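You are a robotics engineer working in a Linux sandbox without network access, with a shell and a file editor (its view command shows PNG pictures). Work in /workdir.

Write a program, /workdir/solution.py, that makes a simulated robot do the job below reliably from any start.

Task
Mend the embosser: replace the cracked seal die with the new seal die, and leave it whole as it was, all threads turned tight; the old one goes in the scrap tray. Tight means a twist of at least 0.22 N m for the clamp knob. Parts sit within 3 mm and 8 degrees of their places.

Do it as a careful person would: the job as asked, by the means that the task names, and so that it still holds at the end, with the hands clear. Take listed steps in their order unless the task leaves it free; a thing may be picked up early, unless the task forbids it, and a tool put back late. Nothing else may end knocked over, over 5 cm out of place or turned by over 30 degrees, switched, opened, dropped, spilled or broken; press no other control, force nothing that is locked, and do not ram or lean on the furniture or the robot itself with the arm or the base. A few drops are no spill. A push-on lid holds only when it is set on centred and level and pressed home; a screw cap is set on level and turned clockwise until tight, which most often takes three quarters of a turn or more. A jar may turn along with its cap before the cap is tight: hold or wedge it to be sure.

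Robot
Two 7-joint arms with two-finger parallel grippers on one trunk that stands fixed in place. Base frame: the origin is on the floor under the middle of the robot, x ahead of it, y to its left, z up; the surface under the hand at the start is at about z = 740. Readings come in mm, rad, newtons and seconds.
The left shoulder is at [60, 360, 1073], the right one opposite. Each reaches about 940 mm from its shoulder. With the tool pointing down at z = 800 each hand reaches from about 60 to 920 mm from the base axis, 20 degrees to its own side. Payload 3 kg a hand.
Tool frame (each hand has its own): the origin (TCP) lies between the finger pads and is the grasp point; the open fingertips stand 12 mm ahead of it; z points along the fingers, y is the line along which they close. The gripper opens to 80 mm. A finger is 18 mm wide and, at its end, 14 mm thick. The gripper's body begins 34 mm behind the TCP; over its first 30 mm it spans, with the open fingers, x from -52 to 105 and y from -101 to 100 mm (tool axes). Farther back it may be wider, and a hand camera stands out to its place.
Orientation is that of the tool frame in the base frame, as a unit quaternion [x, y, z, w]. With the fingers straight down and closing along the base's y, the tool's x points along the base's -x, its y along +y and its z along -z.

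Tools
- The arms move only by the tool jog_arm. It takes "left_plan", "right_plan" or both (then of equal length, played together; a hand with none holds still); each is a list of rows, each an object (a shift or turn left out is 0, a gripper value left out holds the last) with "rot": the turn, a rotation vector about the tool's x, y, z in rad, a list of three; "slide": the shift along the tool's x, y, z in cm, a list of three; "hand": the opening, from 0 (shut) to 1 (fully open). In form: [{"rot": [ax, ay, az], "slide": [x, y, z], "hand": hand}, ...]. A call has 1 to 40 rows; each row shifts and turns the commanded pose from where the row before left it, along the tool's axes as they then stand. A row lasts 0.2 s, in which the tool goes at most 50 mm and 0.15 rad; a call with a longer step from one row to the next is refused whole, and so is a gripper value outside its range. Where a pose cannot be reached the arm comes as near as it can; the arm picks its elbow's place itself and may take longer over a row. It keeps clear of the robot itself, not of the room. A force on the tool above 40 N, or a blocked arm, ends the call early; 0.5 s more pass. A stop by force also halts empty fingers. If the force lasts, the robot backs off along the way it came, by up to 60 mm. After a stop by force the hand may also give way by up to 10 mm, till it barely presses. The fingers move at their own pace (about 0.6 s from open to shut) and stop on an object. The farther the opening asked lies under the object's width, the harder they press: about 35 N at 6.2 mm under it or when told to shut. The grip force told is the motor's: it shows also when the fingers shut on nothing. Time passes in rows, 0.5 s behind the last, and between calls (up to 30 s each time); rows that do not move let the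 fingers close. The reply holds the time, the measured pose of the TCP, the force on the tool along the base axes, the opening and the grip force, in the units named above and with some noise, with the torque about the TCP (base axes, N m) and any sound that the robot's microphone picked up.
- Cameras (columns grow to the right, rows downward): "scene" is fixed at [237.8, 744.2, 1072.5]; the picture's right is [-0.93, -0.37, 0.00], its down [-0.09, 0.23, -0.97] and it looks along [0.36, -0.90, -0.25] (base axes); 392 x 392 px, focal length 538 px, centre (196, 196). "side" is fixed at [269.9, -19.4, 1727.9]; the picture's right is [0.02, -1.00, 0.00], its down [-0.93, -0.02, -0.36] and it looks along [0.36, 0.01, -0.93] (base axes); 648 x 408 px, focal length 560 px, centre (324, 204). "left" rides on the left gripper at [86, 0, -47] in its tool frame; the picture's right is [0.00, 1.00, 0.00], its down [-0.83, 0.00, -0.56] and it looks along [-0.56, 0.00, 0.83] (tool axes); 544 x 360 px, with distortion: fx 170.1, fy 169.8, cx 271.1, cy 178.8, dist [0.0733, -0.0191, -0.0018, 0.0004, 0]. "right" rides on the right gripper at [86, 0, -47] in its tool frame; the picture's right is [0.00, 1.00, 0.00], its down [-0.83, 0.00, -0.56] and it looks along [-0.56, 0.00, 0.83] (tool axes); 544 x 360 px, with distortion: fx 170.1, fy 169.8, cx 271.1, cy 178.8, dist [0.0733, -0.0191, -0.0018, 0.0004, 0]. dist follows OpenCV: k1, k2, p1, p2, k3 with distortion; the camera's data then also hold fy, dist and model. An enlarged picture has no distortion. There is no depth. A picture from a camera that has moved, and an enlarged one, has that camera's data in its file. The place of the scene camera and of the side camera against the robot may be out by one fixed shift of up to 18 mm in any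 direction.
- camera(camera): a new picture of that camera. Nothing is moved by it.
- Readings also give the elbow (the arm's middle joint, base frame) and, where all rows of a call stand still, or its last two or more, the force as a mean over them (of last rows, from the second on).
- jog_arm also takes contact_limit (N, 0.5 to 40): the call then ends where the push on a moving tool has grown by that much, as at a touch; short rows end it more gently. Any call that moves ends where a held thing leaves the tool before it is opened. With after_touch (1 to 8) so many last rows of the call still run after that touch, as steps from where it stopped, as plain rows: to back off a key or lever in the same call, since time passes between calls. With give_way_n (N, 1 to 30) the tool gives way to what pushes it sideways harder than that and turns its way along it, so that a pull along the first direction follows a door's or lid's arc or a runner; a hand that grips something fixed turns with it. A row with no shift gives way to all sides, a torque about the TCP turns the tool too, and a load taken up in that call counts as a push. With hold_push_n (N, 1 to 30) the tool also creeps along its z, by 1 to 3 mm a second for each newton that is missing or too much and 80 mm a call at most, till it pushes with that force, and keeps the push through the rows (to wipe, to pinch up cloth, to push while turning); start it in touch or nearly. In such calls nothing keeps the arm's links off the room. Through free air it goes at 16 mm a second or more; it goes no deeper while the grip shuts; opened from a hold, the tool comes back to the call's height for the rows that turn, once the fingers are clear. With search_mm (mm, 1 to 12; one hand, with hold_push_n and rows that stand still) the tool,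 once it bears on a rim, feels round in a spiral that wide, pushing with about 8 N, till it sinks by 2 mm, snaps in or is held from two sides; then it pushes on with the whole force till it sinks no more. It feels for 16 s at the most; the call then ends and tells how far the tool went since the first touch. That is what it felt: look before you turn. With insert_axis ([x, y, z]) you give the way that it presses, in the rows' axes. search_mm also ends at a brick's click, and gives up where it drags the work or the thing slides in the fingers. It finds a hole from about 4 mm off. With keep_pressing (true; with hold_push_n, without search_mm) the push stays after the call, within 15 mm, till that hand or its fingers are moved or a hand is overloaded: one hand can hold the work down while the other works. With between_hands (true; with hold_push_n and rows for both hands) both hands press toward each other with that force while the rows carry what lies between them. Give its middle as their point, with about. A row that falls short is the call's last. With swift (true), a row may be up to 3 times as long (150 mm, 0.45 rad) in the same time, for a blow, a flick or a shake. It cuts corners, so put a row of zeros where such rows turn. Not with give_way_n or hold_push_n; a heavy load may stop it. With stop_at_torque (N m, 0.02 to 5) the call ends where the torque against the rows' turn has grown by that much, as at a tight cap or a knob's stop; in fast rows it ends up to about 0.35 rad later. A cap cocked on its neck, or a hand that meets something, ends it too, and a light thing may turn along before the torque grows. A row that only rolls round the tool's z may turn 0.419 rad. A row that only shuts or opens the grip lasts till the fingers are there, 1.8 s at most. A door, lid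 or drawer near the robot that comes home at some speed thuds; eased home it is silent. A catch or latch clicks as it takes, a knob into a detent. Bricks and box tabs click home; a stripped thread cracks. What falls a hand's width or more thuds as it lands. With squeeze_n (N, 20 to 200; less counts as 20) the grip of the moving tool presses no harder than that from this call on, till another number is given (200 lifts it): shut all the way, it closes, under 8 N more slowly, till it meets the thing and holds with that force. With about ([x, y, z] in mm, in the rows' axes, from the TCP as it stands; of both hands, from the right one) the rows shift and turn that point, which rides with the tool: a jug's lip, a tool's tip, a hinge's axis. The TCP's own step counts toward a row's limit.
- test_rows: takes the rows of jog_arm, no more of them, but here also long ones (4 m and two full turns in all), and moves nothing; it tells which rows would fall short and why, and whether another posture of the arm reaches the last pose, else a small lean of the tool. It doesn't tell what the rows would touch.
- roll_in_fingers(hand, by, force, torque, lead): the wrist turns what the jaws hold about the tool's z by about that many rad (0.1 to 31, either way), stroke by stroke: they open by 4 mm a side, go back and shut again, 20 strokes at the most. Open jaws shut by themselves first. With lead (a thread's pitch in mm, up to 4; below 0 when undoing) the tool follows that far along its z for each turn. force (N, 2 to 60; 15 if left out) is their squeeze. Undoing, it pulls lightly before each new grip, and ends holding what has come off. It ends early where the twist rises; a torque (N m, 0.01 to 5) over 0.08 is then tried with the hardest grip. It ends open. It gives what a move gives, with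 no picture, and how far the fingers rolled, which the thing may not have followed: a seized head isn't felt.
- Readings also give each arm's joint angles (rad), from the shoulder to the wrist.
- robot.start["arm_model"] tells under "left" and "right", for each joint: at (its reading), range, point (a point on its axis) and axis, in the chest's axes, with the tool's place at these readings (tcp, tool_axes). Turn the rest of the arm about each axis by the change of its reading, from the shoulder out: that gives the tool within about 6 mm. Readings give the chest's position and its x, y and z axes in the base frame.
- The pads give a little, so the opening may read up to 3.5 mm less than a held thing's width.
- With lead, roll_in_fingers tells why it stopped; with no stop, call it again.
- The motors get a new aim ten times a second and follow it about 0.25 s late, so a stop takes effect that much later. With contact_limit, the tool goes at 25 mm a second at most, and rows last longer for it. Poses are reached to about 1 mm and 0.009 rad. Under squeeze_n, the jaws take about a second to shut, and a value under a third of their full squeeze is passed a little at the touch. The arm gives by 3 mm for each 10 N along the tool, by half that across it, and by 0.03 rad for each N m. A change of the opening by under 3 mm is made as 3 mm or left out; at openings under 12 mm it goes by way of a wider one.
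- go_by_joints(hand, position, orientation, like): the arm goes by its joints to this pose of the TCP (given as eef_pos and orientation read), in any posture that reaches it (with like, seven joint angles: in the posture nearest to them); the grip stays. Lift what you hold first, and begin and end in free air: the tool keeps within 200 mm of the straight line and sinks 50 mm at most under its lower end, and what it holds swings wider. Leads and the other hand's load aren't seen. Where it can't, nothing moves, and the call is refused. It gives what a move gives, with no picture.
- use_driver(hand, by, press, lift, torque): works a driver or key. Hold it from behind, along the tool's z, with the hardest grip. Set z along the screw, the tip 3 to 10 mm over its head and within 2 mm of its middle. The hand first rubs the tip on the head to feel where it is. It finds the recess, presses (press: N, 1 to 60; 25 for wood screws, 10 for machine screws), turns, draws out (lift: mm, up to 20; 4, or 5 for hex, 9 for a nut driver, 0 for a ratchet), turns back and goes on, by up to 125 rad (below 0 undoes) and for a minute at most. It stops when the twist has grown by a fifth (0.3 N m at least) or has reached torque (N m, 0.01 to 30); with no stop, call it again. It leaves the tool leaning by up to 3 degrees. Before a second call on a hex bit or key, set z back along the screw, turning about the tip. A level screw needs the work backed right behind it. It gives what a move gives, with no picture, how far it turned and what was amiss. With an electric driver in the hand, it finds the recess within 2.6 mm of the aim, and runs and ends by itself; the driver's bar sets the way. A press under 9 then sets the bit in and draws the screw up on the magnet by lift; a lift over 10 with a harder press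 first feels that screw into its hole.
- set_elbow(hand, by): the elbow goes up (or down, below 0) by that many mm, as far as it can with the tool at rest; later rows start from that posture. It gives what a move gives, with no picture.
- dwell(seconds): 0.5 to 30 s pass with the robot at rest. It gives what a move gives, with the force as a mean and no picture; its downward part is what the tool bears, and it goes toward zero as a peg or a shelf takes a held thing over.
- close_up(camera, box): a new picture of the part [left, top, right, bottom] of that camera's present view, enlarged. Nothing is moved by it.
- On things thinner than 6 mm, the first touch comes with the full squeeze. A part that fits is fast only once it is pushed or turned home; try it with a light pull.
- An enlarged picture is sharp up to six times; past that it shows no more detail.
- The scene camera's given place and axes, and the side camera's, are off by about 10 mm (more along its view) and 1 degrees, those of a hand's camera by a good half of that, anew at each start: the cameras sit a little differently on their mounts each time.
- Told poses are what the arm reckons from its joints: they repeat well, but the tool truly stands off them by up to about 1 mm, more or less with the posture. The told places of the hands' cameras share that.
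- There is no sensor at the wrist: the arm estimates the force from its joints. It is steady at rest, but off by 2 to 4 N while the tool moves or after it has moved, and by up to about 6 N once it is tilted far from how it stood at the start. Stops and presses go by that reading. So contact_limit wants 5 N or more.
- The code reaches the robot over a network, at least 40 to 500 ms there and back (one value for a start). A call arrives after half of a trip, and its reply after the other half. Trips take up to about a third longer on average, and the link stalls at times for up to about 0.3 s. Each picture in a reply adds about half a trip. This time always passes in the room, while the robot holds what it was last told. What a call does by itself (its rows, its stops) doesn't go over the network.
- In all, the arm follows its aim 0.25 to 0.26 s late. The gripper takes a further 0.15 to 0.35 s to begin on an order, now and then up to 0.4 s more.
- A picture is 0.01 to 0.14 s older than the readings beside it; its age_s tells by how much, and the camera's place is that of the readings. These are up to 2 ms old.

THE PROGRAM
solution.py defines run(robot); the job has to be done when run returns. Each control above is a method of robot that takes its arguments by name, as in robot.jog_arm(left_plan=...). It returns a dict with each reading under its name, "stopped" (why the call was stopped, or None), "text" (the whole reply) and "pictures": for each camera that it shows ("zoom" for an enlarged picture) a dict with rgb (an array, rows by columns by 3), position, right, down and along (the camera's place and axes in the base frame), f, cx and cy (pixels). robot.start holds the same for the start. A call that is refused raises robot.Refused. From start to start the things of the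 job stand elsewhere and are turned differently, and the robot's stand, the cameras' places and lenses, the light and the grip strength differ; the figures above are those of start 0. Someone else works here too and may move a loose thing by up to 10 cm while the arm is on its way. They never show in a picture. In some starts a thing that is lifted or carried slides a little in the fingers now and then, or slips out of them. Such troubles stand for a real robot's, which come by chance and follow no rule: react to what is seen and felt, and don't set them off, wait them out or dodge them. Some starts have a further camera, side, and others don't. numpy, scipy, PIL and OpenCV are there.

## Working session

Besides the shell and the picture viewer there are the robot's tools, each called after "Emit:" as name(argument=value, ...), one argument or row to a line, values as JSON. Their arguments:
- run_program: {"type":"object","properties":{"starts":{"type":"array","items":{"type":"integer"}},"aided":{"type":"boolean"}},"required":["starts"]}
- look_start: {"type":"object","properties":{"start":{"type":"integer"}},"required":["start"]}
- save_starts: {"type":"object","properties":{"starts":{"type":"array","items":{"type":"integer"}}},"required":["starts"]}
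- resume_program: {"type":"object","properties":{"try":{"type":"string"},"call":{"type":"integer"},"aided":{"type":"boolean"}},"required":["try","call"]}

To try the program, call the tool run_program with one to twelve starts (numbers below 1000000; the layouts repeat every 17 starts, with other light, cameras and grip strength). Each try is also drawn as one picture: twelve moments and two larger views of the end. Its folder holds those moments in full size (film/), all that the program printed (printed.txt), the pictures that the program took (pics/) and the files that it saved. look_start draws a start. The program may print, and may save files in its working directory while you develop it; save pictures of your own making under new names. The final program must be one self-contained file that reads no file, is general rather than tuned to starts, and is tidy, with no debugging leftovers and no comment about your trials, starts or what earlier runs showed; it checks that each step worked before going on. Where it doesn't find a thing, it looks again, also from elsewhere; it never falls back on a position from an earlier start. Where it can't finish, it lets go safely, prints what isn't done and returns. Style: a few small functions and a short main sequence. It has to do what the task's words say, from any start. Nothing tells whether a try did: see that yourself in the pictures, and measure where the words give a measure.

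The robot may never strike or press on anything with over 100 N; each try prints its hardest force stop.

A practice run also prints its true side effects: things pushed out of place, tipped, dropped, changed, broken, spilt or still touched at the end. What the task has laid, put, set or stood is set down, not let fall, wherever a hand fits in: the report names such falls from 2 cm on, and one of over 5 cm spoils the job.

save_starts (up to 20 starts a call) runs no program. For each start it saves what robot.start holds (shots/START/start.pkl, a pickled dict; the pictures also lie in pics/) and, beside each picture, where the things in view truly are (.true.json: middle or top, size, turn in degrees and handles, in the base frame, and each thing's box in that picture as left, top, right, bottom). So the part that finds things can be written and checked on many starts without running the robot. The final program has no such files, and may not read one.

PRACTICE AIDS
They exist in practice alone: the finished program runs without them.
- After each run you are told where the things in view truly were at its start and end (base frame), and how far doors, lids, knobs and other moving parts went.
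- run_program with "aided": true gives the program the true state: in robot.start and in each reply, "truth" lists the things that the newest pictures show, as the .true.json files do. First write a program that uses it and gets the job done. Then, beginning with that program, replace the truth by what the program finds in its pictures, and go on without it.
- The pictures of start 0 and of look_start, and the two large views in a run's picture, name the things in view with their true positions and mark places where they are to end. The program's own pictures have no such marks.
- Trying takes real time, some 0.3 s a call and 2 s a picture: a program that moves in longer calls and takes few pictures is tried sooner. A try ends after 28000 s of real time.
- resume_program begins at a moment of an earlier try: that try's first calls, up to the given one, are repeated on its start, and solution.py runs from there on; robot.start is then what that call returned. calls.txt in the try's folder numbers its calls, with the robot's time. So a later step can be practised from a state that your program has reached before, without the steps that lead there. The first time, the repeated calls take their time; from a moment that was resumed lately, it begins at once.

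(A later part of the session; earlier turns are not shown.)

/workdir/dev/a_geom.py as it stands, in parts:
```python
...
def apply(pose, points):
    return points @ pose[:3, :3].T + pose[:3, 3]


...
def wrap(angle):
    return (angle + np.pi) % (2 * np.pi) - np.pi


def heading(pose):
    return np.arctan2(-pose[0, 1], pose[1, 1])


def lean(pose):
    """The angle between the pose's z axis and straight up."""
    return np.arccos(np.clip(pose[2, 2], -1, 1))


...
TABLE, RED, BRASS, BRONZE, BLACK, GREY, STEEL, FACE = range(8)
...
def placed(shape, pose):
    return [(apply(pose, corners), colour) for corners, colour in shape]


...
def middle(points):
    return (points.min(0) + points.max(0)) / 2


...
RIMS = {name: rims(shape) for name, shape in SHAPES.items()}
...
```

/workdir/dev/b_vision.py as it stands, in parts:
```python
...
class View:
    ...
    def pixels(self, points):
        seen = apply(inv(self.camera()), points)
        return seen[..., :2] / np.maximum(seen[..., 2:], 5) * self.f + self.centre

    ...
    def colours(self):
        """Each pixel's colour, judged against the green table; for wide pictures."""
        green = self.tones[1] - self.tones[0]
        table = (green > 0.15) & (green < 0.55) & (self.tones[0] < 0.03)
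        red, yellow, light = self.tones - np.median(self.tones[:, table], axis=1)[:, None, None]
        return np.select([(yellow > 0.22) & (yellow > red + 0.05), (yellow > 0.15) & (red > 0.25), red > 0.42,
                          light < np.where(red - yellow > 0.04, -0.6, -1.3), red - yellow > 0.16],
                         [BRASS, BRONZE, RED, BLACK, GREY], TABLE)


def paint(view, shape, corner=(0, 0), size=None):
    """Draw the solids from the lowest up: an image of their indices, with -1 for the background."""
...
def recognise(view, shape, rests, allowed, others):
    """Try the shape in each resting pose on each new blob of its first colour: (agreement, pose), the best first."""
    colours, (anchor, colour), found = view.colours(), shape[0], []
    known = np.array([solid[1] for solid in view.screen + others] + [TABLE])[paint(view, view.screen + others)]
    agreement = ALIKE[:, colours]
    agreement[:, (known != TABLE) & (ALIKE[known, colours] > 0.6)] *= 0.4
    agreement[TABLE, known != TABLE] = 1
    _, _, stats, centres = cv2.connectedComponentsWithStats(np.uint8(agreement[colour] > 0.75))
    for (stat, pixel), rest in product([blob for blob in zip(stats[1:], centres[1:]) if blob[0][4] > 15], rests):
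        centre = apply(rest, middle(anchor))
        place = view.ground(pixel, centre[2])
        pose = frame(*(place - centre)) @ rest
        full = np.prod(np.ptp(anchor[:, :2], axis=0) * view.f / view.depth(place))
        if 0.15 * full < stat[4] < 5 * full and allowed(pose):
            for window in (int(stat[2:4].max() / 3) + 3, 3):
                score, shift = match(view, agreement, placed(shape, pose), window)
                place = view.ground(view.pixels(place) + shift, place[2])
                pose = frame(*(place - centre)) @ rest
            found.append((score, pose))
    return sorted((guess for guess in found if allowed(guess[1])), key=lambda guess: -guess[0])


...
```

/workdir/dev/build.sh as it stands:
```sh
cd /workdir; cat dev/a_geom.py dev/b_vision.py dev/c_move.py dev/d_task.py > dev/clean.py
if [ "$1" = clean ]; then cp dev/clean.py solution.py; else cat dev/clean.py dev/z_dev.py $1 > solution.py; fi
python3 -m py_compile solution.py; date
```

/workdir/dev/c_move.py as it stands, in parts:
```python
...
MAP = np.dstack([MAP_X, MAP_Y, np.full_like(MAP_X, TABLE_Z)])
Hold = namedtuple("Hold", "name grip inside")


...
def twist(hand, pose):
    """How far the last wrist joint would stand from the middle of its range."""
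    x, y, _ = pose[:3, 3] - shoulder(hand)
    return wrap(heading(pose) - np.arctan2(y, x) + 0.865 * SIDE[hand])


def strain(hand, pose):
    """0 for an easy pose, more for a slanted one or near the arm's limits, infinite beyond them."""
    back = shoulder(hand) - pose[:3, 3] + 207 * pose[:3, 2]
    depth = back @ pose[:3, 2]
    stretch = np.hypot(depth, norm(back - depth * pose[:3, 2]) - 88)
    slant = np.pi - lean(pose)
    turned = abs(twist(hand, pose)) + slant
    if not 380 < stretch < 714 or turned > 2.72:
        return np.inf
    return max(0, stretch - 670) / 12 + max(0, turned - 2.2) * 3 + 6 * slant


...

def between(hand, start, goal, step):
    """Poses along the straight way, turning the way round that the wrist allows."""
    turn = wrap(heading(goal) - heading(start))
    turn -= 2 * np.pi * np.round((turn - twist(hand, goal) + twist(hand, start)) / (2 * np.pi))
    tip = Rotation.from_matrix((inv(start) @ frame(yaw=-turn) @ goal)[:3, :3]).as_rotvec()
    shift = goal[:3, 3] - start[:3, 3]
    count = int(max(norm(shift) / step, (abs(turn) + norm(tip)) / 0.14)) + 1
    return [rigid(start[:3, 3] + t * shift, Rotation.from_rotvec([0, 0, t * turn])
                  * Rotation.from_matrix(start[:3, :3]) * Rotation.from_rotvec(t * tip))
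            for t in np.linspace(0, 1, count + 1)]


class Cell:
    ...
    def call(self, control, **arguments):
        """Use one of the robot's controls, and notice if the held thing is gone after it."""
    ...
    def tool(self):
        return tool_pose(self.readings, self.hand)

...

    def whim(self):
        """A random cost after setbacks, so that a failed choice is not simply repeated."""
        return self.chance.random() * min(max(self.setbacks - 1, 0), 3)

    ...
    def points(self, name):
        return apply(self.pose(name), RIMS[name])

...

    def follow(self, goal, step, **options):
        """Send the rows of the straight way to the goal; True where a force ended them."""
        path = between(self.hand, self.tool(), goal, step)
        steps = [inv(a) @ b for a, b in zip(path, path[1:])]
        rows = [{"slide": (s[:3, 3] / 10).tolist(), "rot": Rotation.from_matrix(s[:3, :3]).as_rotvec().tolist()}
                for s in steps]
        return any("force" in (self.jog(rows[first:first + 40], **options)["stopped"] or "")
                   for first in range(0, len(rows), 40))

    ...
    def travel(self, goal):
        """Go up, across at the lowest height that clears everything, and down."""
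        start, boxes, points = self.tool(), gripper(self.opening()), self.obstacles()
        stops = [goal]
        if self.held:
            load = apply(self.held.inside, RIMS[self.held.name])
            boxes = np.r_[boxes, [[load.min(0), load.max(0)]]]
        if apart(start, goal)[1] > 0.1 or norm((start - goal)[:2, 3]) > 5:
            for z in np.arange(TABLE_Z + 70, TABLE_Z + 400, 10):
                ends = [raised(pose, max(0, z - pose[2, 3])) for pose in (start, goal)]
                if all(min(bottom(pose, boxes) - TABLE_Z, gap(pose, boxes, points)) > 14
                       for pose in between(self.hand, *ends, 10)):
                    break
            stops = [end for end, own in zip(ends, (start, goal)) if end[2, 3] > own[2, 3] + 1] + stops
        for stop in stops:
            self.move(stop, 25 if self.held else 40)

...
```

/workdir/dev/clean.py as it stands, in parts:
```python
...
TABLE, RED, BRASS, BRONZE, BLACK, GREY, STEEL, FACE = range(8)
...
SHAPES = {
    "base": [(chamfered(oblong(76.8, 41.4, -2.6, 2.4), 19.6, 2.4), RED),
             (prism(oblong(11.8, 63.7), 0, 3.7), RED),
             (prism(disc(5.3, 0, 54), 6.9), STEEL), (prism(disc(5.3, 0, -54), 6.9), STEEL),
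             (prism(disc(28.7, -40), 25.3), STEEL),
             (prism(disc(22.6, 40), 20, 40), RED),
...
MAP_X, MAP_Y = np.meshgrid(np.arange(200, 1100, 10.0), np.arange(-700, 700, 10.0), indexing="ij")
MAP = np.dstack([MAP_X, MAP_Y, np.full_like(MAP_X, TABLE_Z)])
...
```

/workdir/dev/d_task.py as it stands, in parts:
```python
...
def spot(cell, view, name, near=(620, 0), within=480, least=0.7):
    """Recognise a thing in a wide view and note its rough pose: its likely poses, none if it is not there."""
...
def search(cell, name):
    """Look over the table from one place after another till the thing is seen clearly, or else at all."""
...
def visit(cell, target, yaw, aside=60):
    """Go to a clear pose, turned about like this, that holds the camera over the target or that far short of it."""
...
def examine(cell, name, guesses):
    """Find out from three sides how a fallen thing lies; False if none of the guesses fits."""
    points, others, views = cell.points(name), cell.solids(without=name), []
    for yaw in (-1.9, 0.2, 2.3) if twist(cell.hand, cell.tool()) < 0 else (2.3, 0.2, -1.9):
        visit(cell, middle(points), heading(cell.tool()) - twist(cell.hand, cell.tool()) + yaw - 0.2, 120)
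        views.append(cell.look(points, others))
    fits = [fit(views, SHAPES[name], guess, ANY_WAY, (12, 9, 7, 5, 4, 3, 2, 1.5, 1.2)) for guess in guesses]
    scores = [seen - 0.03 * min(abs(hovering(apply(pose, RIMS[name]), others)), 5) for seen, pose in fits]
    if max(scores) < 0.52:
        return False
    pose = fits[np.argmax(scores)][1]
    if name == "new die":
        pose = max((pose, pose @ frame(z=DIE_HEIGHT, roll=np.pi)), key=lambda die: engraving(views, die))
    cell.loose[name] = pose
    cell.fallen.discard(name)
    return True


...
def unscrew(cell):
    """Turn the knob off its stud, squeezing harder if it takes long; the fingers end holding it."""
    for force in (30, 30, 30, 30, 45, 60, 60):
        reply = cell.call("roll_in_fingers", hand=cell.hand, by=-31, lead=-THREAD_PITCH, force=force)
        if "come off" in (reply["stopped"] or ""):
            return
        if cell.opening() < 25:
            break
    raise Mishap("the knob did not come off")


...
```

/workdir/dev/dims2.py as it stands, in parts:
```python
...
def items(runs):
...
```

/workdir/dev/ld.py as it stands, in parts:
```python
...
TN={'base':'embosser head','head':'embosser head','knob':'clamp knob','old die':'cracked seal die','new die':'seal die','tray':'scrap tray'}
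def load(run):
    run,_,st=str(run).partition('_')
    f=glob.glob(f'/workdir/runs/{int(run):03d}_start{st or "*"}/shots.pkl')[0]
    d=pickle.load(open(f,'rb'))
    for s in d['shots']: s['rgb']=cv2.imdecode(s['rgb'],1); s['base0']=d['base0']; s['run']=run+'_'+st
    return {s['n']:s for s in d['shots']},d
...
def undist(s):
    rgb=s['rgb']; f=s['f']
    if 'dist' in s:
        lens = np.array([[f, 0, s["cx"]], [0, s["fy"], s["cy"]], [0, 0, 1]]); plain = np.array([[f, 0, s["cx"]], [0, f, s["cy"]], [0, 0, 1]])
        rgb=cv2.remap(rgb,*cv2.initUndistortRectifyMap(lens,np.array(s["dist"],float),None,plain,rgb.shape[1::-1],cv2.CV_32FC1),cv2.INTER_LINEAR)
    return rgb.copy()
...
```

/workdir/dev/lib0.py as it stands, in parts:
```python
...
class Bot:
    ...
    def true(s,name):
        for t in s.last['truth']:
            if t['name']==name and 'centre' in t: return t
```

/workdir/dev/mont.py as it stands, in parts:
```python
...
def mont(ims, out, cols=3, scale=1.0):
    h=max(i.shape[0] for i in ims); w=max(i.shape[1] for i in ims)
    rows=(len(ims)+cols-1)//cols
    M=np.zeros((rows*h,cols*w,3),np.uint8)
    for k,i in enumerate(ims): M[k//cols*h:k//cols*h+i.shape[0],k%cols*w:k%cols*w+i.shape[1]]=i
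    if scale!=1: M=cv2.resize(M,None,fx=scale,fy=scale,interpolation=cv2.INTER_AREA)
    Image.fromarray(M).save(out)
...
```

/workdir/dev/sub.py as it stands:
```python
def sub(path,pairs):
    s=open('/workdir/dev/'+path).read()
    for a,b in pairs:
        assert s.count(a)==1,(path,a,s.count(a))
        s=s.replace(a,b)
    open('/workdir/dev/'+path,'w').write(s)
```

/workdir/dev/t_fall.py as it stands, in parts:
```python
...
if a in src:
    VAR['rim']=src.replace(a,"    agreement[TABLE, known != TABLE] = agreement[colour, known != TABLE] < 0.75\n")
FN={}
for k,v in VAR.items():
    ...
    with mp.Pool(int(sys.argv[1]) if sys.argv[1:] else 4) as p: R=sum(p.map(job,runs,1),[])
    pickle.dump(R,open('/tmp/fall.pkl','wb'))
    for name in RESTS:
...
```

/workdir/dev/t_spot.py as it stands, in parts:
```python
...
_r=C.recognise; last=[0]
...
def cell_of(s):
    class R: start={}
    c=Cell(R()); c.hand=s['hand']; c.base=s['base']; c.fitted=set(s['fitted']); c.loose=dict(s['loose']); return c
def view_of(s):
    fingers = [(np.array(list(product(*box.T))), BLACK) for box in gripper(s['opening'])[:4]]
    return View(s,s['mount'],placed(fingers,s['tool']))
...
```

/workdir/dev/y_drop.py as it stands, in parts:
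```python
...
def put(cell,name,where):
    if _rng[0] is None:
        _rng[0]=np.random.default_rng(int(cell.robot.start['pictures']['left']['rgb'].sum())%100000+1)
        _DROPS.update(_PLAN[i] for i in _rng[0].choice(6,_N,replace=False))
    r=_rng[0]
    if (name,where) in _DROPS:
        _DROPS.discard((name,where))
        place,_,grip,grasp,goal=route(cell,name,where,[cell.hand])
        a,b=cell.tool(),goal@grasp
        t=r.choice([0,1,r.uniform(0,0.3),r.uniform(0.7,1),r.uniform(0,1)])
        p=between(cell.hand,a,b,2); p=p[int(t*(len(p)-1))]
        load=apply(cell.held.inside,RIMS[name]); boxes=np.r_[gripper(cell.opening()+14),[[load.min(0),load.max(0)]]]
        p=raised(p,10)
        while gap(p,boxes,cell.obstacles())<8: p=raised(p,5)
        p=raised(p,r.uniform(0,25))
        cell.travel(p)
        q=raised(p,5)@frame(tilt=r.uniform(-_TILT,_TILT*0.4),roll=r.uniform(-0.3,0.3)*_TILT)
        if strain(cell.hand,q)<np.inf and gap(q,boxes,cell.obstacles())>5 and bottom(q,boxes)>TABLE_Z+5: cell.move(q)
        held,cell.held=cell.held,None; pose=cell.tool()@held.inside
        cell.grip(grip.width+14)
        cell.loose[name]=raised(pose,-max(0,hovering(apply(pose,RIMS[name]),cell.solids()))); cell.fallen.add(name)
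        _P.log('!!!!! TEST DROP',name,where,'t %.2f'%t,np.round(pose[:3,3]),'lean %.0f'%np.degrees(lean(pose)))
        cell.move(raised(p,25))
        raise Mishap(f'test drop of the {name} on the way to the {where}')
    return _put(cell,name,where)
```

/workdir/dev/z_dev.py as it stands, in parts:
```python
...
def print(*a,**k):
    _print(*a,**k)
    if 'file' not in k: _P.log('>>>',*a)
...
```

```bash
cd /workdir/dev && python3 - <<'EOF'
from sub import sub
sub('c_move.py',[
('''Hold = namedtuple("Hold", "name grip inside")
''','''WRIST_RANGE = 2.72
Hold = namedtuple("Hold", "name grip inside")
'''),
("turned > 2.72:","turned > WRIST_RANGE:"),
('''def between(hand, start, goal, step):
    """Poses along the straight way, turning the way round that the wrist allows."""
    turn = wrap(heading(goal) - heading(start))
    turn -= 2 * np.pi * np.round((turn - twist(hand, goal) + twist(hand, start)) / (2 * np.pi))
    tip''','''def between(start, goal, turn, step):
    """Poses along the straight way, on which the heading changes by this turn."""
    tip'''),
('''    def whim(self):''','''    def wound(self):
        """The twist of the tool's present pose, counted the way round that the wrist has really gone."""
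        joint = SIDE[self.hand] * (self.readings[self.hand + "_joint angles"][6] + np.pi / 4)
        return joint + wrap(twist(self.hand, self.tool()) - joint)

    def whim(self):'''),
('''    def follow(self, goal, step, **options):
        """Send the rows of the straight way to the goal; True where a force ended them."""
        path = between(self.hand, self.tool(), goal, step)
''','''    def way(self, start, goal, step):
        """Poses along the straight way from about here, turning the way round that the wrist allows."""
        turn, end = wrap(heading(goal) - heading(start)), twist(self.hand, goal)
        if abs(end) < WRIST_RANGE:
            turn -= 2 * np.pi * np.round((self.wound() + turn - end) / (2 * np.pi))
        return between(start, goal, turn, step)

    def follow(self, goal, step, **options):
        """Send the rows of the straight way to the goal; True where a force ended them."""
        path = self.way(self.tool(), goal, step)
'''),
("for pose in between(self.hand, *ends, 10)):","for pose in self.way(*ends, 10)):"),
])
sub('d_task.py',[
('''    for yaw in (-1.9, 0.2, 2.3) if twist(cell.hand, cell.tool()) < 0 else (2.3, 0.2, -1.9):
        visit(cell, middle(points), heading(cell.tool()) - twist(cell.hand, cell.tool()) + yaw - 0.2, 120)
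''','''    for yaw in (-2.1, 0, 2.1) if cell.wound() < 0 else (2.1, 0, -2.1):
        visit(cell, middle(points), heading(cell.tool()) - cell.wound() + yaw, 120)
'''),
('''    """Turn the knob off its stud, squeezing harder if it takes long; the fingers end holding it."""
''','''    """Turn the knob off its stud, squeezing harder if it takes long; the fingers end holding it.

    After a setback it may be caught on the thread's very end, so it is first turned in a little.
    """
    if cell.setbacks:
        cell.call("roll_in_fingers", hand=cell.hand, by=2, lead=THREAD_PITCH, force=15)
'''),
])
sub('y_drop.py',[("between(cell.hand,a,b,2)","cell.way(a,b,2)")])
EOF
grep -n "between(" *.py | grep -v "^clean\|^final\|^e[0-9]"
```

```text
c_move.py:62:def between(start, goal, turn, step):
c_move.py:156:        return between(start, goal, turn, step)
```

```bash
cat /tmp/bash_jobs.1000/22499f71ee8b/stdout /tmp/bash_jobs.1000/22499f71ee8b/stderr
```

```text
2
old die 36 {'old': (36, 0, 0), 'rim': (36, 0, 0)}
new die 32 {'old': (32, 0, 0), 'rim': (32, 0, 0)}
knob 82 {'old': (74, 8, 0), 'rim': (78, 3, 1)}
    26_4 339 knob [898.0, 318.0, 752.0] 0 [(0.73, 520), (0.64, -1)]
    26_9 186 knob [735.0, -92.0, 847.0] 91 [(0.95, 59), (0.81, 6)]
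    35_45 25 knob [770.0, -100.0, 849.0] 0 [(0.92, 75), (0.85, 6)]
    35_45 29 knob [770.0, -100.0, 849.0] 0 [(0.91, 75), (0.85, 2)]
    35_45 34 knob [770.0, -100.0, 849.0] 0 [(0.92, 74), (0.86, 5)]
    35_63 42 knob [620.0, -150.0, 849.0] 0 [(0.87, 77), (0.77, 217)]
    35_63 46 knob [620.0, -150.0, 849.0] 0 [(0.87, 78), (0.78, 216)]
    35_63 51 knob [620.0, -150.0, 849.0] 0 [(0.87, 78), (0.79, 216)]
head 58 {'old': (53, 0, 5), 'rim': (54, 0, 4)}
    25_3 73 head [535.0, -118.0, 760.0] 93 [(0.65, -1), (0.65, -1)]
    26_8 45 head [556.0, -314.0, 766.0] 0 [(0.68, -1), (0.68, -1)]
    27_10 158 head [526.0, -173.0, 760.0] 93 [(0.69, -1), (0.81, 9)]
    27_4 47 head [615.0, -47.0, 760.0] 93 [(0.66, -1), (0.66, -1)]
    31_11 170 head [527.0, 169.0, 766.0] 0 [(0.66, -1), (0.66, -1)]

real	14m6.608s
user	27m21.680s
sys	0m10.768s
```

```bash
cd /workdir/dev && python3 - <<'EOF'
from sub import sub
sub('b_vision.py',[("    agreement[TABLE, known != TABLE] = 1\n","    agreement[TABLE, known != TABLE] = agreement[colour, known != TABLE] < 0.75\n")])
EOF
bash build.sh; cat > /tmp/a.py <<'EOF'
import sys; sys.path.insert(0,'/workdir/dev')
from t_spot import *
import t_spot
PAL=np.uint8([[60,120,60],[200,30,30],[240,220,60],[170,100,40],[0,0,0],[150,150,150]])
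ims=[]
S,d=load(sys.argv[1])
for n in map(int,sys.argv[2:]):
    s=S[n]; v=view_of(s); c=cell_of(s); name=sorted(s['fallen'])[0]; c.fallen={name}; c.bare=d['bare'].copy(); R=[]
    def rec(*a):
        r=t_spot._r(*a); R[:]=r; return r
    C.recognise=rec
    spot(c,v,name,middle(c.points(name))[:2],400)
    T=s['truth'][TN[name]]['centre']
    L=[(round(float(sc),2),np.round(middle(apply(p,RIMS[name]))).tolist(),int(np.degrees(lean(p)))) for sc,p in R]
    print(n,T,L[:3],[l for l in L if norm(np.array(l[1])-T)<15][:2])
    ims+=[undist(s),PAL[v.colours()]]
mont(ims,'/tmp/m.png',2)
EOF
python3 /tmp/a.py 35_63 25 42
```

```text
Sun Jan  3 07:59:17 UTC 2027
25 [620.0, -150.0, 849.0] [(0.88, [620.0, -152.0, 850.0], 57), (0.88, [620.0, -151.0, 844.0], 0), (0.88, [620.0, -151.0, 844.0], 0)] [(0.88, [620.0, -152.0, 850.0], 57), (0.88, [620.0, -151.0, 844.0], 0)]
42 [620.0, -150.0, 849.0] [(0.77, [438.0, -72.0, 758.0], 57), (0.77, [440.0, -72.0, 758.0], 57), (0.76, [440.0, -71.0, 758.0], 57)] [(0.76, [619.0, -150.0, 844.0], 0), (0.76, [619.0, -150.0, 844.0], 0)]
```

View /tmp/m.png

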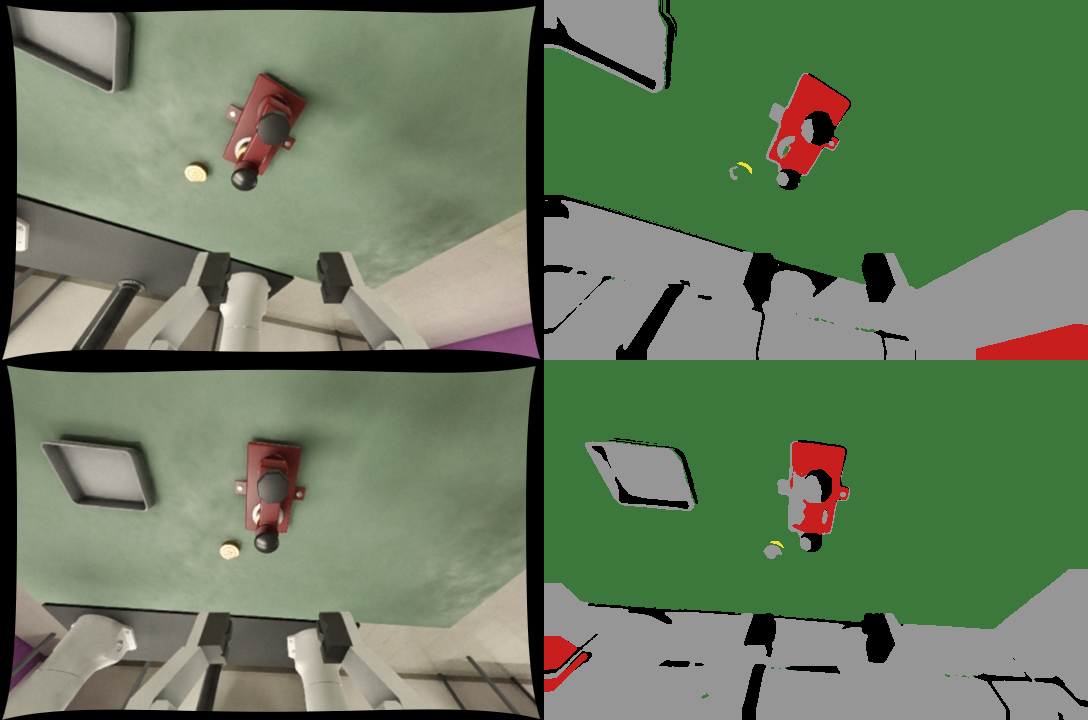

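```bash
cd /workdir/dev && cat > t_glare.py <<'EOF'
import sys; sys.path.insert(0,'/workdir/dev')
from t_spot import *
import multiprocessing as mp, warnings; warnings.simplefilter('ignore')
def rel(v):
    green = v.tones[1] - v.tones[0]
    table = (green > 0.15) & (green < 0.55) & (v.tones[0] < 0.03)
    return v.tones - np.median(v.tones[:, table], axis=1)[:, None, None]
def job(run):
    S,d=load(run); out=[]
    for n,s in sorted(S.items()):
        if 'dist' not in s or len(out)>5: continue
        T=s['truth'].get('seal die',{})
        if T.get('n')!=n or T['centre'][2]>750 or (T.get('tilt') or 0)>5: continue
        v=view_of(s); P=true(s,'new die'); px=v.pixels(apply(P,RIMS['new die']))
        if (px<5).any() or (px>[539,230]).any(): continue
        m=paint(v,placed(SHAPES['new die'],P))>=0
        inner=cv2.erode(np.uint8(m),np.ones((5,5)))>0; outer=cv2.dilate(np.uint8(m),np.ones((15,15)))==0
        tab=np.zeros(m.shape,np.uint8); 
        g=v.pixels(MAP[(MAP_X>380)&(MAP_X<900)&(abs(MAP_Y)<450)]); g=np.int32(g[((g>0)&(g<[543,230])).all(1)]); tab[g[:,1],g[:,0]]=1
        tab=cv2.dilate(tab,np.ones((15,15)))>0
        r=rel(v); c=v.colours(); bright=r[2]>0.15
        out.append((run,n,(c[inner]==BRASS).mean(),np.r_[r,v.tones[2:]][:,inner&(c!=BRASS)].T,np.r_[r,v.tones[2:]][:,outer&tab&bright&(c!=BRASS)].T.astype(np.float16),inner.sum()))
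    return out
if __name__=='__main__':
    runs=['%d_%s'%(int(m[1]),m[2]) for m in (re.search(r'/0(\d+)_start(\d+)',f) for f in sorted(glob.glob('/workdir/runs/0[23]*/shots.pkl'))) if int(m[1]) in (22,23,24,32,35)]
    with mp.Pool(2) as p: R=sum(p.map(job,runs,1),[])
    pickle.dump(R,open('/tmp/glare.pkl','wb'))
    print(len(R),np.percentile([r[2] for r in R],[0,2,5,10,25,50]))
    for r in sorted(R,key=lambda r:r[2])[:20]: print(r[0],r[1],round(r[2],2),np.round(np.percentile(r[3],[10,50,90],axis=0).T,2).tolist())
EOF
time OMP_NUM_THREADS=1 python3 t_glare.py
```

```text
168 [0.         0.         0.0655625  0.21454369 0.76459101 0.97141667]
22_18 2 0.0 [[0.81, 0.98, 1.12], [-0.16, -0.15, -0.13], [-1.03, -0.69, -0.57], [5.0, 5.35, 5.47]]
32_29 70 0.0 [[0.15, 0.18, 0.21], [-0.0, 0.1, 0.2], [0.46, 0.52, 0.6], [6.34, 6.4, 6.48]]
32_35 2 0.0 [[0.18, 0.63, 1.02], [-0.14, -0.09, 0.16], [-1.44, -1.13, -0.69], [4.54, 4.85, 5.29]]
32_37 51 0.0 [[0.06, 0.08, 0.1], [-0.12, -0.09, -0.01], [0.16, 0.55, 0.59], [6.18, 6.57, 6.62]]
35_45 25 0.0 [[0.11, 0.14, 0.15], [-0.07, 0.0, 0.07], [0.57, 0.63, 0.68], [6.38, 6.44, 6.49]]
35_45 29 0.0 [[0.11, 0.13, 0.15], [-0.06, 0.01, 0.09], [0.56, 0.61, 0.66], [6.48, 6.53, 6.58]]
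35_52 2 0.0 [[0.44, 0.81, 0.96], [-0.14, -0.11, -0.04], [-1.44, -1.02, -0.63], [4.58, 5.0, 5.39]]
35_63 42 0.05 [[0.14, 0.15, 0.17], [-0.05, -0.03, 0.04], [0.13, 0.5, 0.52], [6.17, 6.54, 6.57]]
35_63 46 0.06 [[0.14, 0.16, 0.17], [-0.05, -0.02, 0.02], [0.24, 0.5, 0.52], [6.23, 6.49, 6.51]]
35_63 25 0.08 [[0.13, 0.15, 0.17], [-0.02, 0.03, 0.06], [0.22, 0.46, 0.49], [6.3, 6.54, 6.57]]
32_36 51 0.09 [[0.08, 0.1, 0.14], [-0.1, 0.01, 0.13], [0.39, 0.51, 0.58], [6.43, 6.55, 6.62]]
35_63 48 0.11 [[0.13, 0.15, 0.16], [-0.05, -0.02, 0.04], [0.2, 0.49, 0.52], [6.26, 6.55, 6.58]]
35_63 44 0.12 [[0.14, 0.16, 0.17], [-0.05, -0.02, 0.04], [0.19, 0.49, 0.52], [6.22, 6.53, 6.56]]
35_46 75 0.12 [[0.18, 0.21, 0.22], [0.16, 0.22, 0.26], [0.4, 0.47, 0.51], [6.26, 6.33, 6.38]]
35_46 71 0.15 [[0.16, 0.2, 0.22], [0.07, 0.17, 0.25], [0.48, 0.54, 0.62], [6.38, 6.44, 6.51]]
35_45 31 0.18 [[0.11, 0.16, 0.19], [-0.03, 0.11, 0.22], [0.45, 0.55, 0.65], [6.33, 6.43, 6.53]]
32_29 74 0.19 [[0.14, 0.17, 0.2], [0.14, 0.2, 0.24], [0.34, 0.44, 0.47], [6.4, 6.5, 6.53]]
35_53 5 0.23 [[0.12, 0.15, 0.19], [-0.03, 0.08, 0.2], [0.04, 0.53, 0.61], [5.91, 6.41, 6.49]]
35_45 27 0.23 [[0.1, 0.13, 0.17], [-0.07, 0.11, 0.2], [0.46, 0.55, 0.63], [6.43, 6.52, 6.6]]
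32_38 1 0.25 [[0.54, 1.02, 1.11], [-0.14, -0.01, 0.42], [-0.85, -0.75, -0.39], [5.1, 5.2, 5.56]]
real	0m6.459s
user	0m11.452s
sys	0m0.480s
```

```bash
cd /workdir/dev && cat > /tmp/b.py <<'EOF'
import pickle,numpy as np
from itertools import product
R=pickle.load(open('/tmp/glare.pkl','rb'))
G=[r for r in R if r[2]<0.7 and np.median(r[3][:,2])>0.1]
print(len(G))
for L,Y,Rr in product((0.2,0.3,0.4),(-0.15,-0.08,0),(0.04,0.08)):
    rule=lambda a:(a[:,2]>L)&(a[:,1]>Y)&(a[:,0]>Rr)
    rec=[r[2]+rule(r[3]).sum()/r[5] for r in G]; fp=[rule(r[4].astype(float)).sum() for r in R]
    print(L,Y,Rr,'recall',np.round(np.percentile(rec,[0,10,50]),2),'fp px',np.percentile(fp,[50,75,90,97,100]).astype(int),[R[i][:2] for i in np.argsort(fp)[-3:]])
EOF
python3 /tmp/b.py
```

```text
23
0.2 -0.15 0.04 recall [0.85 0.91 0.98] fp px [ 1430  2820  4902 12685 17915] [('35_65', 15), ('23_28', 79), ('32_31', 5)]
0.2 -0.15 0.08 recall [0.39 0.9  0.98] fp px [ 1259  2747  4394 12343 16934] [('32_33', 5), ('35_65', 15), ('32_31', 5)]
0.2 -0.08 0.04 recall [0.31 0.83 0.92] fp px [   20   143   617  1260 12802] [('32_35', 5), ('22_20', 2), ('23_28', 79)]
0.2 -0.08 0.08 recall [0.2  0.81 0.92] fp px [   2   18   73  125 1263] [('23_28', 79), ('35_53', 5), ('32_36', 51)]
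0.2 0 0.04 recall [0.   0.12 0.82] fp px [  0   0  27  75 102] [('35_48', 5), ('32_34', 5), ('32_30', 5)]
0.2 0 0.08 recall [0.   0.12 0.82] fp px [  0   0  27  75 102] [('35_48', 5), ('32_34', 5), ('32_30', 5)]
0.3 -0.15 0.04 recall [0.82 0.87 0.95] fp px [  701  2029  3793 11287 15836] [('32_33', 5), ('35_65', 15), ('32_31', 5)]
0.3 -0.15 0.08 recall [0.37 0.84 0.95] fp px [  701  1809  3793 11285 15807] [('32_33', 5), ('35_65', 15), ('32_31', 5)]
0.3 -0.08 0.04 recall [0.28 0.81 0.9 ] fp px [  0   0  45  93 347] [('23_28', 79), ('32_35', 5), ('22_20', 2)]
0.3 -0.08 0.08 recall [0.18 0.78 0.9 ] fp px [  0   0  32  92 184] [('32_30', 5), ('23_28', 79), ('35_53', 5)]
0.3 0 0.04 recall [0.   0.09 0.8 ] fp px [ 0  0 18 60 80] [('32_35', 5), ('35_48', 5), ('32_30', 5)]
0.3 0 0.08 recall [0.   0.09 0.8 ] fp px [ 0  0 18 60 80] [('32_35', 5), ('35_48', 5), ('32_30', 5)]
0.4 -0.15 0.04 recall [0.65 0.79 0.92] fp px [  164   717  2462  7710 12231] [('35_65', 15), ('32_33', 5), ('32_31', 5)]
0.4 -0.15 0.08 recall [0.36 0.73 0.92] fp px [  164   717  2462  7710 12231] [('35_65', 15), ('32_33', 5), ('32_31', 5)]
0.4 -0.08 0.04 recall [0.24 0.69 0.88] fp px [ 0  0  7 42 73] [('32_30', 5), ('35_48', 5), ('32_35', 5)]
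0.4 -0.08 0.08 recall [0.17 0.69 0.88] fp px [ 0  0  7 42 73] [('32_30', 5), ('35_48', 5), ('32_35', 5)]
0.4 0 0.04 recall [0.   0.08 0.65] fp px [ 0  0  3 16 53] [('32_30', 5), ('32_35', 5), ('35_48', 5)]
0.4 0 0.08 recall [0.   0.08 0.65] fp px [ 0  0  3 16 53] [('32_30', 5), ('32_35', 5), ('35_48', 5)]
```

```bash
cd /workdir/dev && cat t_survey.py; ls ../shots | wc -l; ls ../shots/0 ../shots/0/pics
```

```text
import pickle, json, time, sys
sys.path.insert(0,'/workdir/dev')
import clean as C
from clean import *
_r=C.recognise; last=[0]
def rec(*a):
    r=_r(*a); last[0]=r[0][0] if r else 0; return r
C.recognise=rec
for s in range(17):
    class R: start=pickle.load(open(f'/workdir/shots/{s}/start.pkl','rb'))
    T={t['name']:t for h in ('left','right','side') for t in json.load(open(f'/workdir/shots/{s}/pics/000_{h}.true.json'))['things'] if 'centre' in t}
    line=''
    for h in ('left','right'):
        c=Cell(R()); c.hand=h; c.call=lambda control,**a:{'pictures':R.start['pictures']}
        v=c.look(); t0=time.time()
        for n,tn in (('base','embosser head'),('tray','scrap tray'),('new die','seal die')):
            g=spot(c,v,n); p=g[0] if g else None
            line+=' %s %.2f '%(n[:4],last[0])+('%4d %4d %4d'%(*(p[:2,3]-T[tn]['centre'][:2]),np.degrees(wrap(heading(p)-np.radians(T[tn]['yaw']+90)))) if p is not None else ' '*14)
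        line+=' %.1fs |'%(time.time()-t0)
    print('%2d'%s,line)
17
../shots/0:
pics
start.pkl

../shots/0/pics:
000_left.json
000_left.png
000_left.true.json
000_right.json
000_right.png
000_right.true.json
000_scene.json
000_scene.png
000_scene.true.json
000_side.json
000_side.png
000_side.true.json
```

```bash
cd /workdir/dev && python3 t_survey.py > /tmp/sv_old.txt 2>&1; python3 - <<'EOF'
from sub import sub
sub('b_vision.py',[('''        return np.select([(yellow > 0.22) & (yellow > red + 0.05), (yellow > 0.15) & (red > 0.25), red > 0.42,
''','''        gleam = (light > 0.3) & (yellow > -0.08) & (red > 0.06)
        return np.select([(yellow > 0.22) & (yellow > red + 0.05) | gleam, (yellow > 0.15) & (red > 0.25), red > 0.42,
''')])
EOF
bash build.sh; python3 t_survey.py > /tmp/sv_new.txt 2>&1; cat /tmp/sv_new.txt; diff <(sed 's/ [0-9.]*s |//g' /tmp/sv_old.txt) <(sed 's/ [0-9.]*s |//g' /tmp/sv_new.txt) | grep '^<'; python3 /tmp/a.py 35_63 25 42 46 51
```

```text
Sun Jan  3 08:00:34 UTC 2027
 0  base 0.89    3   10    0 tray 0.93    0    5    0 new  0.90    7   15   -2 1.0s | base 0.91   -1   -2    0 tray 0.64                new  0.96    2    1   -2 1.2s |
 1  base 0.88    7    3    0 tray 0.94    7    2    0 new  0.90    6    4  160 0.5s | base 0.87    5    5    0 tray 0.91    4    7    0 new  0.00                0.6s |
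 2  base 0.80    1    6    0 tray 0.93   -1    4    0 new  0.96    4    7  -26 1.1s | base 0.77    9   -1    0 tray 0.88    3  -12    0 new  0.92   10   -4    3 0.7s |
 3  base 0.81    7    1    0 tray 0.90    1   -5    0 new  0.94    3    2  -22 1.0s | base 0.89    0   -4    0 tray 0.89   -3   -4    0 new  0.95   -2   -5    8 1.4s |
 4  base 0.86    1    4    0 tray 0.91   -5   -1    0 new  0.27                1.1s | base 0.84   -2   -3    0 tray 0.87   -9  -21    0 new  0.96    0   -5   45 1.1s |
 5  base 0.83    8   11    0 tray 0.91    3    8    0 new  0.96    5    9  131 0.8s | base 0.89    4   -1    0 tray 0.91    4   -5    0 new  0.94    2   -4   11 1.2s |
 6  base 0.85    5    6    0 tray 0.96   -1    9    0 new  0.91    4    6  131 0.5s | base 0.90    4   -4    0 tray 0.90    5    1    0 new  0.96    4   -6  102 0.4s |
 7  base 0.86    0   -1    0 tray 0.94    0    0    0 new  0.96    4   -5  -23 0.4s | base 0.88   -2   -3    0 tray 0.90  -10  -12    0 new  0.95    2   -7   36 0.5s |
 8  base 0.90   -1   -1    0 tray 0.98   -3    0    0 new  0.93    0   -2    9 1.1s | base 0.91   -1   -1    0 tray 0.77    0    1    0 new  0.95    0   -1  159 1.1s |
 9  base 0.83   -9    5    0 tray 0.91  -12    0    0 new  0.89   -9   12    0 0.9s | base 0.87    7   11    0 tray 0.93   10   18    0 new  0.96    8    8    0 0.6s |
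10  base 0.85    3   -7    0 tray 0.91   -3   -7    0 new  0.90    1    0   31 0.6s | base 0.80   10    5    0 tray 0.92   11   17    0 new  0.96    7    8  -29 0.7s |
11  base 0.90   -2   -2    0 tray 0.95   -4    0    0 new  0.96   -3    0 -165 0.6s | base 0.85   10   -4    0 tray 0.91    9    0    0 new  0.94    9   -1   14 0.6s |
12  base 0.50                tray 0.98   -2   -3    0 new  0.25                1.8s | base 0.88   -3    2    0 tray 0.95    0   10    0 new  0.96   -7    1    0 1.0s |
13  base 0.85   -1    3    0 tray 0.92   -1    2    0 new  0.90   -7   10  173 0.5s | base 0.87   14    5    0 tray 0.92   13    5    0 new  0.95   13    1  113 0.6s |
14  base 0.90    0   -3    0 tray 0.97   -3    2    0 new  0.96    0   -5   15 1.5s | base 0.85    8   -5    0 tray 0.93   10   -4    0 new  0.96    9   -5  -13 1.3s |
15  base 0.91    2    1    0 tray 0.98    1    3    0 new  0.94    3    1    5 1.3s | base 0.89   -3   -2    0 tray 0.88   -3    0    0 new  0.96   -2   -1 -174 1.2s |
16  base 0.91  -10    4    0 tray 0.98   -9   10    0 new  0.94   -9    7  -10 1.3s | base 0.82    3   -1    0 tray 0.89   -2   -8    0 new  0.97    3    0  -10 1.2s |
<  4  base 0.86    1    4    0 tray 0.91   -5   -1    0 new  0.26                base 0.84   -2   -3    0 tray 0.87   -9  -21    0 new  0.96    0   -5   45
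25 [620.0, -150.0, 849.0] [(0.88, [620.0, -152.0, 850.0], 57), (0.88, [620.0, -151.0, 844.0], 0), (0.88, [620.0, -151.0, 844.0], 0)] [(0.88, [620.0, -152.0, 850.0], 57), (0.88, [620.0, -151.0, 844.0], 0)]
42 [620.0, -150.0, 849.0] [(0.75, [620.0, -151.0, 850.0], 57), (0.75, [620.0, -148.0, 850.0], 57), (0.75, [620.0, -150.0, 844.0], 0)] [(0.75, [620.0, -151.0, 850.0], 57), (0.75, [620.0, -148.0, 850.0], 57)]
46 [620.0, -150.0, 849.0] [(0.73, [619.0, -149.0, 844.0], 0), (0.73, [619.0, -149.0, 844.0], 0), (0.73, [619.0, -149.0, 844.0], 0)] [(0.73, [619.0, -149.0, 844.0], 0), (0.73, [619.0, -149.0, 844.0], 0)]
51 [620.0, -150.0, 849.0] [(0.75, [619.0, -149.0, 844.0], 0), (0.75, [619.0, -149.0, 844.0], 0), (0.75, [619.0, -149.0, 844.0], 0)] [(0.75, [619.0, -149.0, 844.0], 0), (0.75, [619.0, -149.0, 844.0], 0)]
```

```bash
cd /workdir/dev && cat > t_fall2.py <<'EOF'
import sys; sys.path.insert(0,'/workdir/dev')
from t_spot import *
import inspect, multiprocessing as mp, warnings; warnings.simplefilter('ignore')
cv2.setNumThreads(1)
src=inspect.getsource(sys.modules['t_spot']._r)
a="agreement[colour, known != TABLE] < 0.75"
VAR={'.75':src,'.9':src.replace(a,a.replace('0.75','0.9')),'half':src.replace(a,"1 - agreement[colour, known != TABLE] ** 4")}
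FN={}
for k,v in VAR.items():
    g=dict(vars(C)); exec(v,g); FN[k]=g['recognise']
R0=[r for r in pickle.load(open('/tmp/fall.pkl','rb')) if (r[3][2]>764 and r[2]!='head') or r[:2] in (('27_10',158),('26_4',339))]
def job(r):
    run,n,name,T=r[:4]; S,d=load(run); s=S[n]; v=view_of(s); res=[]
    for k,f in FN.items():
        c=cell_of(s); c.fallen={name}; c.bare=d['bare'].copy(); L=[]
        def rec(*a):
            r=f(*a); L[:]=[(sc,norm(middle(apply(p,RIMS[name]))-T)) for sc,p in r]; return r
        C.recognise=rec
        spot(c,v,name,middle(c.points(name))[:2],400)
        res.append('%.2f/%.2f'%(max([sc for sc,e in L if e<20],default=0),max([sc for sc,e in L if e>38],default=0)))
    return '%s %s %s %s %s %s'%(run,n,name,T,r[4],res)
if __name__=='__main__':
    with mp.Pool(2) as p:
        for l in p.imap(job,R0): print(l,flush=True)
EOF
time OMP_NUM_THREADS=1 python3 t_fall2.py
```

```text
25_3 154 old die [676.0, 18.0, 772.0] 11 ['0.97/0.00', '0.97/0.00', '0.97/0.00']
25_3 156 old die [676.0, 18.0, 772.0] 11 ['0.95/0.00', '0.95/0.00', '0.95/0.00']
25_3 165 old die [676.0, 18.0, 772.0] 11 ['0.95/0.76', '0.95/0.76', '0.95/0.76']
25_3 173 old die [676.0, 18.0, 772.0] 11 ['0.95/0.00', '0.95/0.00', '0.95/0.00']
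25_3 182 old die [676.0, 18.0, 772.0] 11 ['0.96/0.00', '0.96/0.00', '0.96/0.00']
25_3 193 old die [676.0, 18.0, 772.0] 11 ['0.95/0.00', '0.95/0.00', '0.95/0.00']
26_1 27 knob [720.0, -50.0, 849.0] 0 ['0.89/0.64', '0.92/0.64', '0.91/0.64']
26_1 49 knob [720.0, -50.0, 849.0] 0 ['0.89/0.64', '0.91/0.64', '0.90/0.64']
26_4 339 knob [898.0, 318.0, 752.0] 0 ['0.00/0.64', '0.00/0.73', '0.00/0.67']
26_9 186 knob [735.0, -92.0, 847.0] 91 ['0.81/0.67', '0.89/0.85', '0.85/0.79']
26_9 188 knob [735.0, -92.0, 847.0] 91 ['0.88/0.64', '0.90/0.64', '0.90/0.64']
26_9 190 knob [735.0, -92.0, 847.0] 91 ['0.82/0.63', '0.91/0.63', '0.87/0.63']
27_1 27 knob [720.0, -50.0, 849.0] 0 ['0.89/0.64', '0.91/0.64', '0.90/0.64']
27_1 43 knob [720.0, -50.0, 849.0] 0 ['0.85/0.64', '0.87/0.64', '0.86/0.64']
27_10 158 head [526.0, -173.0, 760.0] 93 ['0.81/0.56', '0.81/0.56', '0.81/0.56']
27_12 97 old die [551.0, -160.0, 774.0] 0 ['0.97/0.00', '0.97/0.00', '0.97/0.00']
27_6 210 knob [729.0, -47.0, 846.0] 51 ['0.94/0.00', '0.94/0.00', '0.94/0.00']
31_16 125 old die [593.0, 50.0, 768.0] 0 ['0.90/0.00', '0.90/0.00', '0.90/0.00']
31_16 134 old die [593.0, 50.0, 768.0] 0 ['0.85/0.51', '0.85/0.51', '0.85/0.51']
31_16 136 old die [593.0, 50.0, 768.0] 0 ['0.89/0.51', '0.89/0.51', '0.89/0.51']
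31_16 148 old die [593.0, 50.0, 768.0] 0 ['0.90/0.00', '0.90/0.00', '0.89/0.00']
35_45 25 knob [770.0, -100.0, 849.0] 0 ['0.85/0.77', '0.87/0.86', '0.86/0.82']
35_45 27 knob [770.0, -100.0, 849.0] 0 ['0.85/0.73', '0.92/0.73', '0.89/0.73']
35_45 29 knob [770.0, -100.0, 849.0] 0 ['0.85/0.77', '0.87/0.86', '0.86/0.82']
35_45 31 knob [770.0, -100.0, 849.0] 0 ['0.85/0.73', '0.92/0.73', '0.89/0.73']
35_45 34 knob [770.0, -100.0, 849.0] 0 ['0.86/0.76', '0.87/0.85', '0.86/0.81']
35_45 36 knob [770.0, -100.0, 849.0] 0 ['0.85/0.72', '0.92/0.72', '0.89/0.72']
35_63 25 knob [620.0, -150.0, 849.0] 0 ['0.88/0.00', '0.89/0.00', '0.88/0.00']
35_63 42 knob [620.0, -150.0, 849.0] 0 ['0.75/0.72', '0.85/0.86', '0.81/0.77']
35_63 44 knob [620.0, -150.0, 849.0] 0 ['0.91/0.62', '0.92/0.62', '0.91/0.62']
35_63 46 knob [620.0, -150.0, 849.0] 0 ['0.73/0.69', '0.85/0.87', '0.80/0.75']
35_63 48 knob [620.0, -150.0, 849.0] 0 ['0.91/0.63', '0.92/0.63', '0.92/0.63']
35_63 51 knob [620.0, -150.0, 849.0] 0 ['0.75/0.71', '0.85/0.87', '0.81/0.75']
real	3m17.286s
user	6m22.849s
sys	0m3.525s
```

```bash
cd /workdir && for d in runs/02[2-7]_* runs/03[125]_*; do [ -f $d/log.txt ] && echo "$(basename $d) $(grep 'spot base' $d/log.txt | sed -E 's/.*spot base [0-9]+ \[([^]]*)\](.*ERR (\[[^]]*\]) ([-0-9.]+))?.*/\1 \4;/' | sed -E 's/.*, //' | tr '\n' ' ')"; done | awk '{printf "%s | ", $0; if (NR%4==0) print ""}'
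```

```text
022_start17    spot base True [0.92] base at [630.8 -60.3 740. ] ypr [0. 0. 0.] ERR [  0.8 -10.3   0. ] 0.0 tilt 0 0.5s  | 022_start18    spot base True [0.88] base at [680.6 -60.5 740. ] ypr [0. 0. 0.] ERR [  0.6 -10.5   0. ] 0.0 tilt 0 0.2s  | 022_start19    spot base True [0.76] base at [720.6  -2.1 740. ] ypr [0. 0. 0.] ERR [-9.4 -2.1  0. ] 0.0 tilt 0 0.5s  | 022_start20    spot base True [0.8] base at [692.1 -17.7 740. ] ypr [0. 0. 0.] ERR [ 12.1 -17.7   0. ] 0.0 tilt 0 0.3s  | 
022_start21    spot base True [0.9] base at [ 635.8 -154.2  740. ] ypr [0. 0. 0.] ERR [ 5.8 -4.2  0. ] 0.0 tilt 0 0.5s  | 022_start22    spot base True [0.88] base at [679.9 -50.3 740. ] ypr [0. 0. 0.] ERR [-0.1 -0.3  0. ] 0.0 tilt 0 0.4s  | 022_start23    spot base True [0.82] base at [730.3 -37.5 740. ] ypr [0. 0. 0.] ERR [ 0.3 12.5  0. ] 0.0 tilt 0 0.3s  | 022_start24    spot base True [0.87] base at [723.2 -57.3 740. ] ypr [0. 0. 0.] ERR [-6.8 -7.3  0. ] 0.0 tilt 0 0.4s  | 
022_start25    spot base True [0.91] base at [574.8 -52.3 740. ] ypr [0. 0. 0.] ERR [-5.2 -2.3  0. ] 0.0 tilt 0 0.7s  | 022_start26    spot base True [0.79] base at [ 724.9 -101.1  740. ] ypr [0. 0. 0.] ERR [-5.1 -1.1  0. ] 0.0 tilt 0 0.3s  | 022_start27    spot base True [0.85] base at [ 732.  -155.9  740. ] ypr [0. 0. 0.] ERR [ 2.  -5.9  0. ] 0.0 tilt 0 0.3s  | 022_start28    spot base True [0.88] base at [734.5 -70.8 740. ] ypr [0. 0. 0.] ERR [ 4.5 29.2  0. ] 0.0 tilt 0 0.5s  | 
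023_start15 0.91 0.0; 0.82 0.0;  | 023_start28 0.87 0.0; 0.91 0.0;  | 024_start0 0.89 0.0; 0.79 0.0;  | 024_start3 0.81 0.0; 0.78 0.0;  | 
025_start0 0.89 0.0; 0.78 0.0;  | 025_start3 0.81 0.0; 0.78 0.0;  | 025_start5 0.83 0.0; 0.84 0.0;  | 026_start1 0.88 0.0; 0.76 0.0;  | 
026_start2 0.8 0.0; 0.76 0.0;  | 026_start4 0.86 0.0; 0.81 0.0;  | 026_start6 0.85 0.0; 0.81 0.0;  | 026_start8 0.9 0.0; 0.84 0.0;  | 
026_start9 0.82 0.0; 0.86 0.0;  | 027_start1 0.88 0.0; 0.76 0.0;  | 027_start10 0.85 0.0; 0.65 ;  | 027_start12 0.51 ; 0.88 0.0; 0.76 0.0;  | 
027_start4 0.86 0.0; 0.81 0.0;  | 027_start6 0.85 0.0; 0.79 0.0;  | 027_start8 0.9 0.0; 0.83 0.0;  | 031_start11 0.9 0.0; 0.81 0.0;  | 
031_start13 0.85 0.0; 0.78 0.0;  | 031_start14 0.9 0.0; 0.78 0.0;  | 031_start15 0.91 0.0; 0.83 0.0;  | 031_start16 0.91 0.0; 0.8 0.0;  | 
031_start7 0.87 0.0; 0.75 0.0;  | 032_start16 0.91 0.0; 0.8 0.0;  | 032_start29 0.92 0.0; 0.81 0.0;  | 032_start30 0.89 0.0; 0.68 ;  | 
032_start31 0.89 0.0; 0.82 0.0;  | 032_start32 0.92 0.0; 0.65 ;  | 032_start33 0.89 0.0; 0.8 0.0;  | 032_start34 0.9 0.0; 0.83 0.0;  | 
032_start35 0.91 0.0; 0.79 0.0;  | 032_start36 0.81 0.0; 0.8 0.0;  | 032_start37 0.82 0.0; 0.83 0.0;  | 032_start38 0.89 0.0; 0.79 0.0;  | 
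032_start39 0.87 0.0; 0.81 0.0;  | 035_start44 0.87 0.0; 0.81 0.0;  | 035_start45 0.85 0.0; 0.9 0.0;  | 035_start46 0.7 ; 0.89 0.0; 0.78 0.0;  | 
035_start47 0.87 0.0; 0.83 0.0;  | 035_start48 0.89 0.0; 0.79 0.0;  | 035_start52 0.84 0.0; 0.87 0.0;  | 035_start53 0.77 0.0; 0.76 0.0;  | 
035_start61 0.89 0.0; 0.82 0.0;  | 035_start62 0.86 0.0; 0.8 0.0;  | 035_start63 0.88 0.0; 0.76 0.0;  | 035_start64 0.9 0.0; 0.8 0.0;  | 
035_start65 0.91 0.0; 0.74 -180.0; 0.8 0.0;  | 
```

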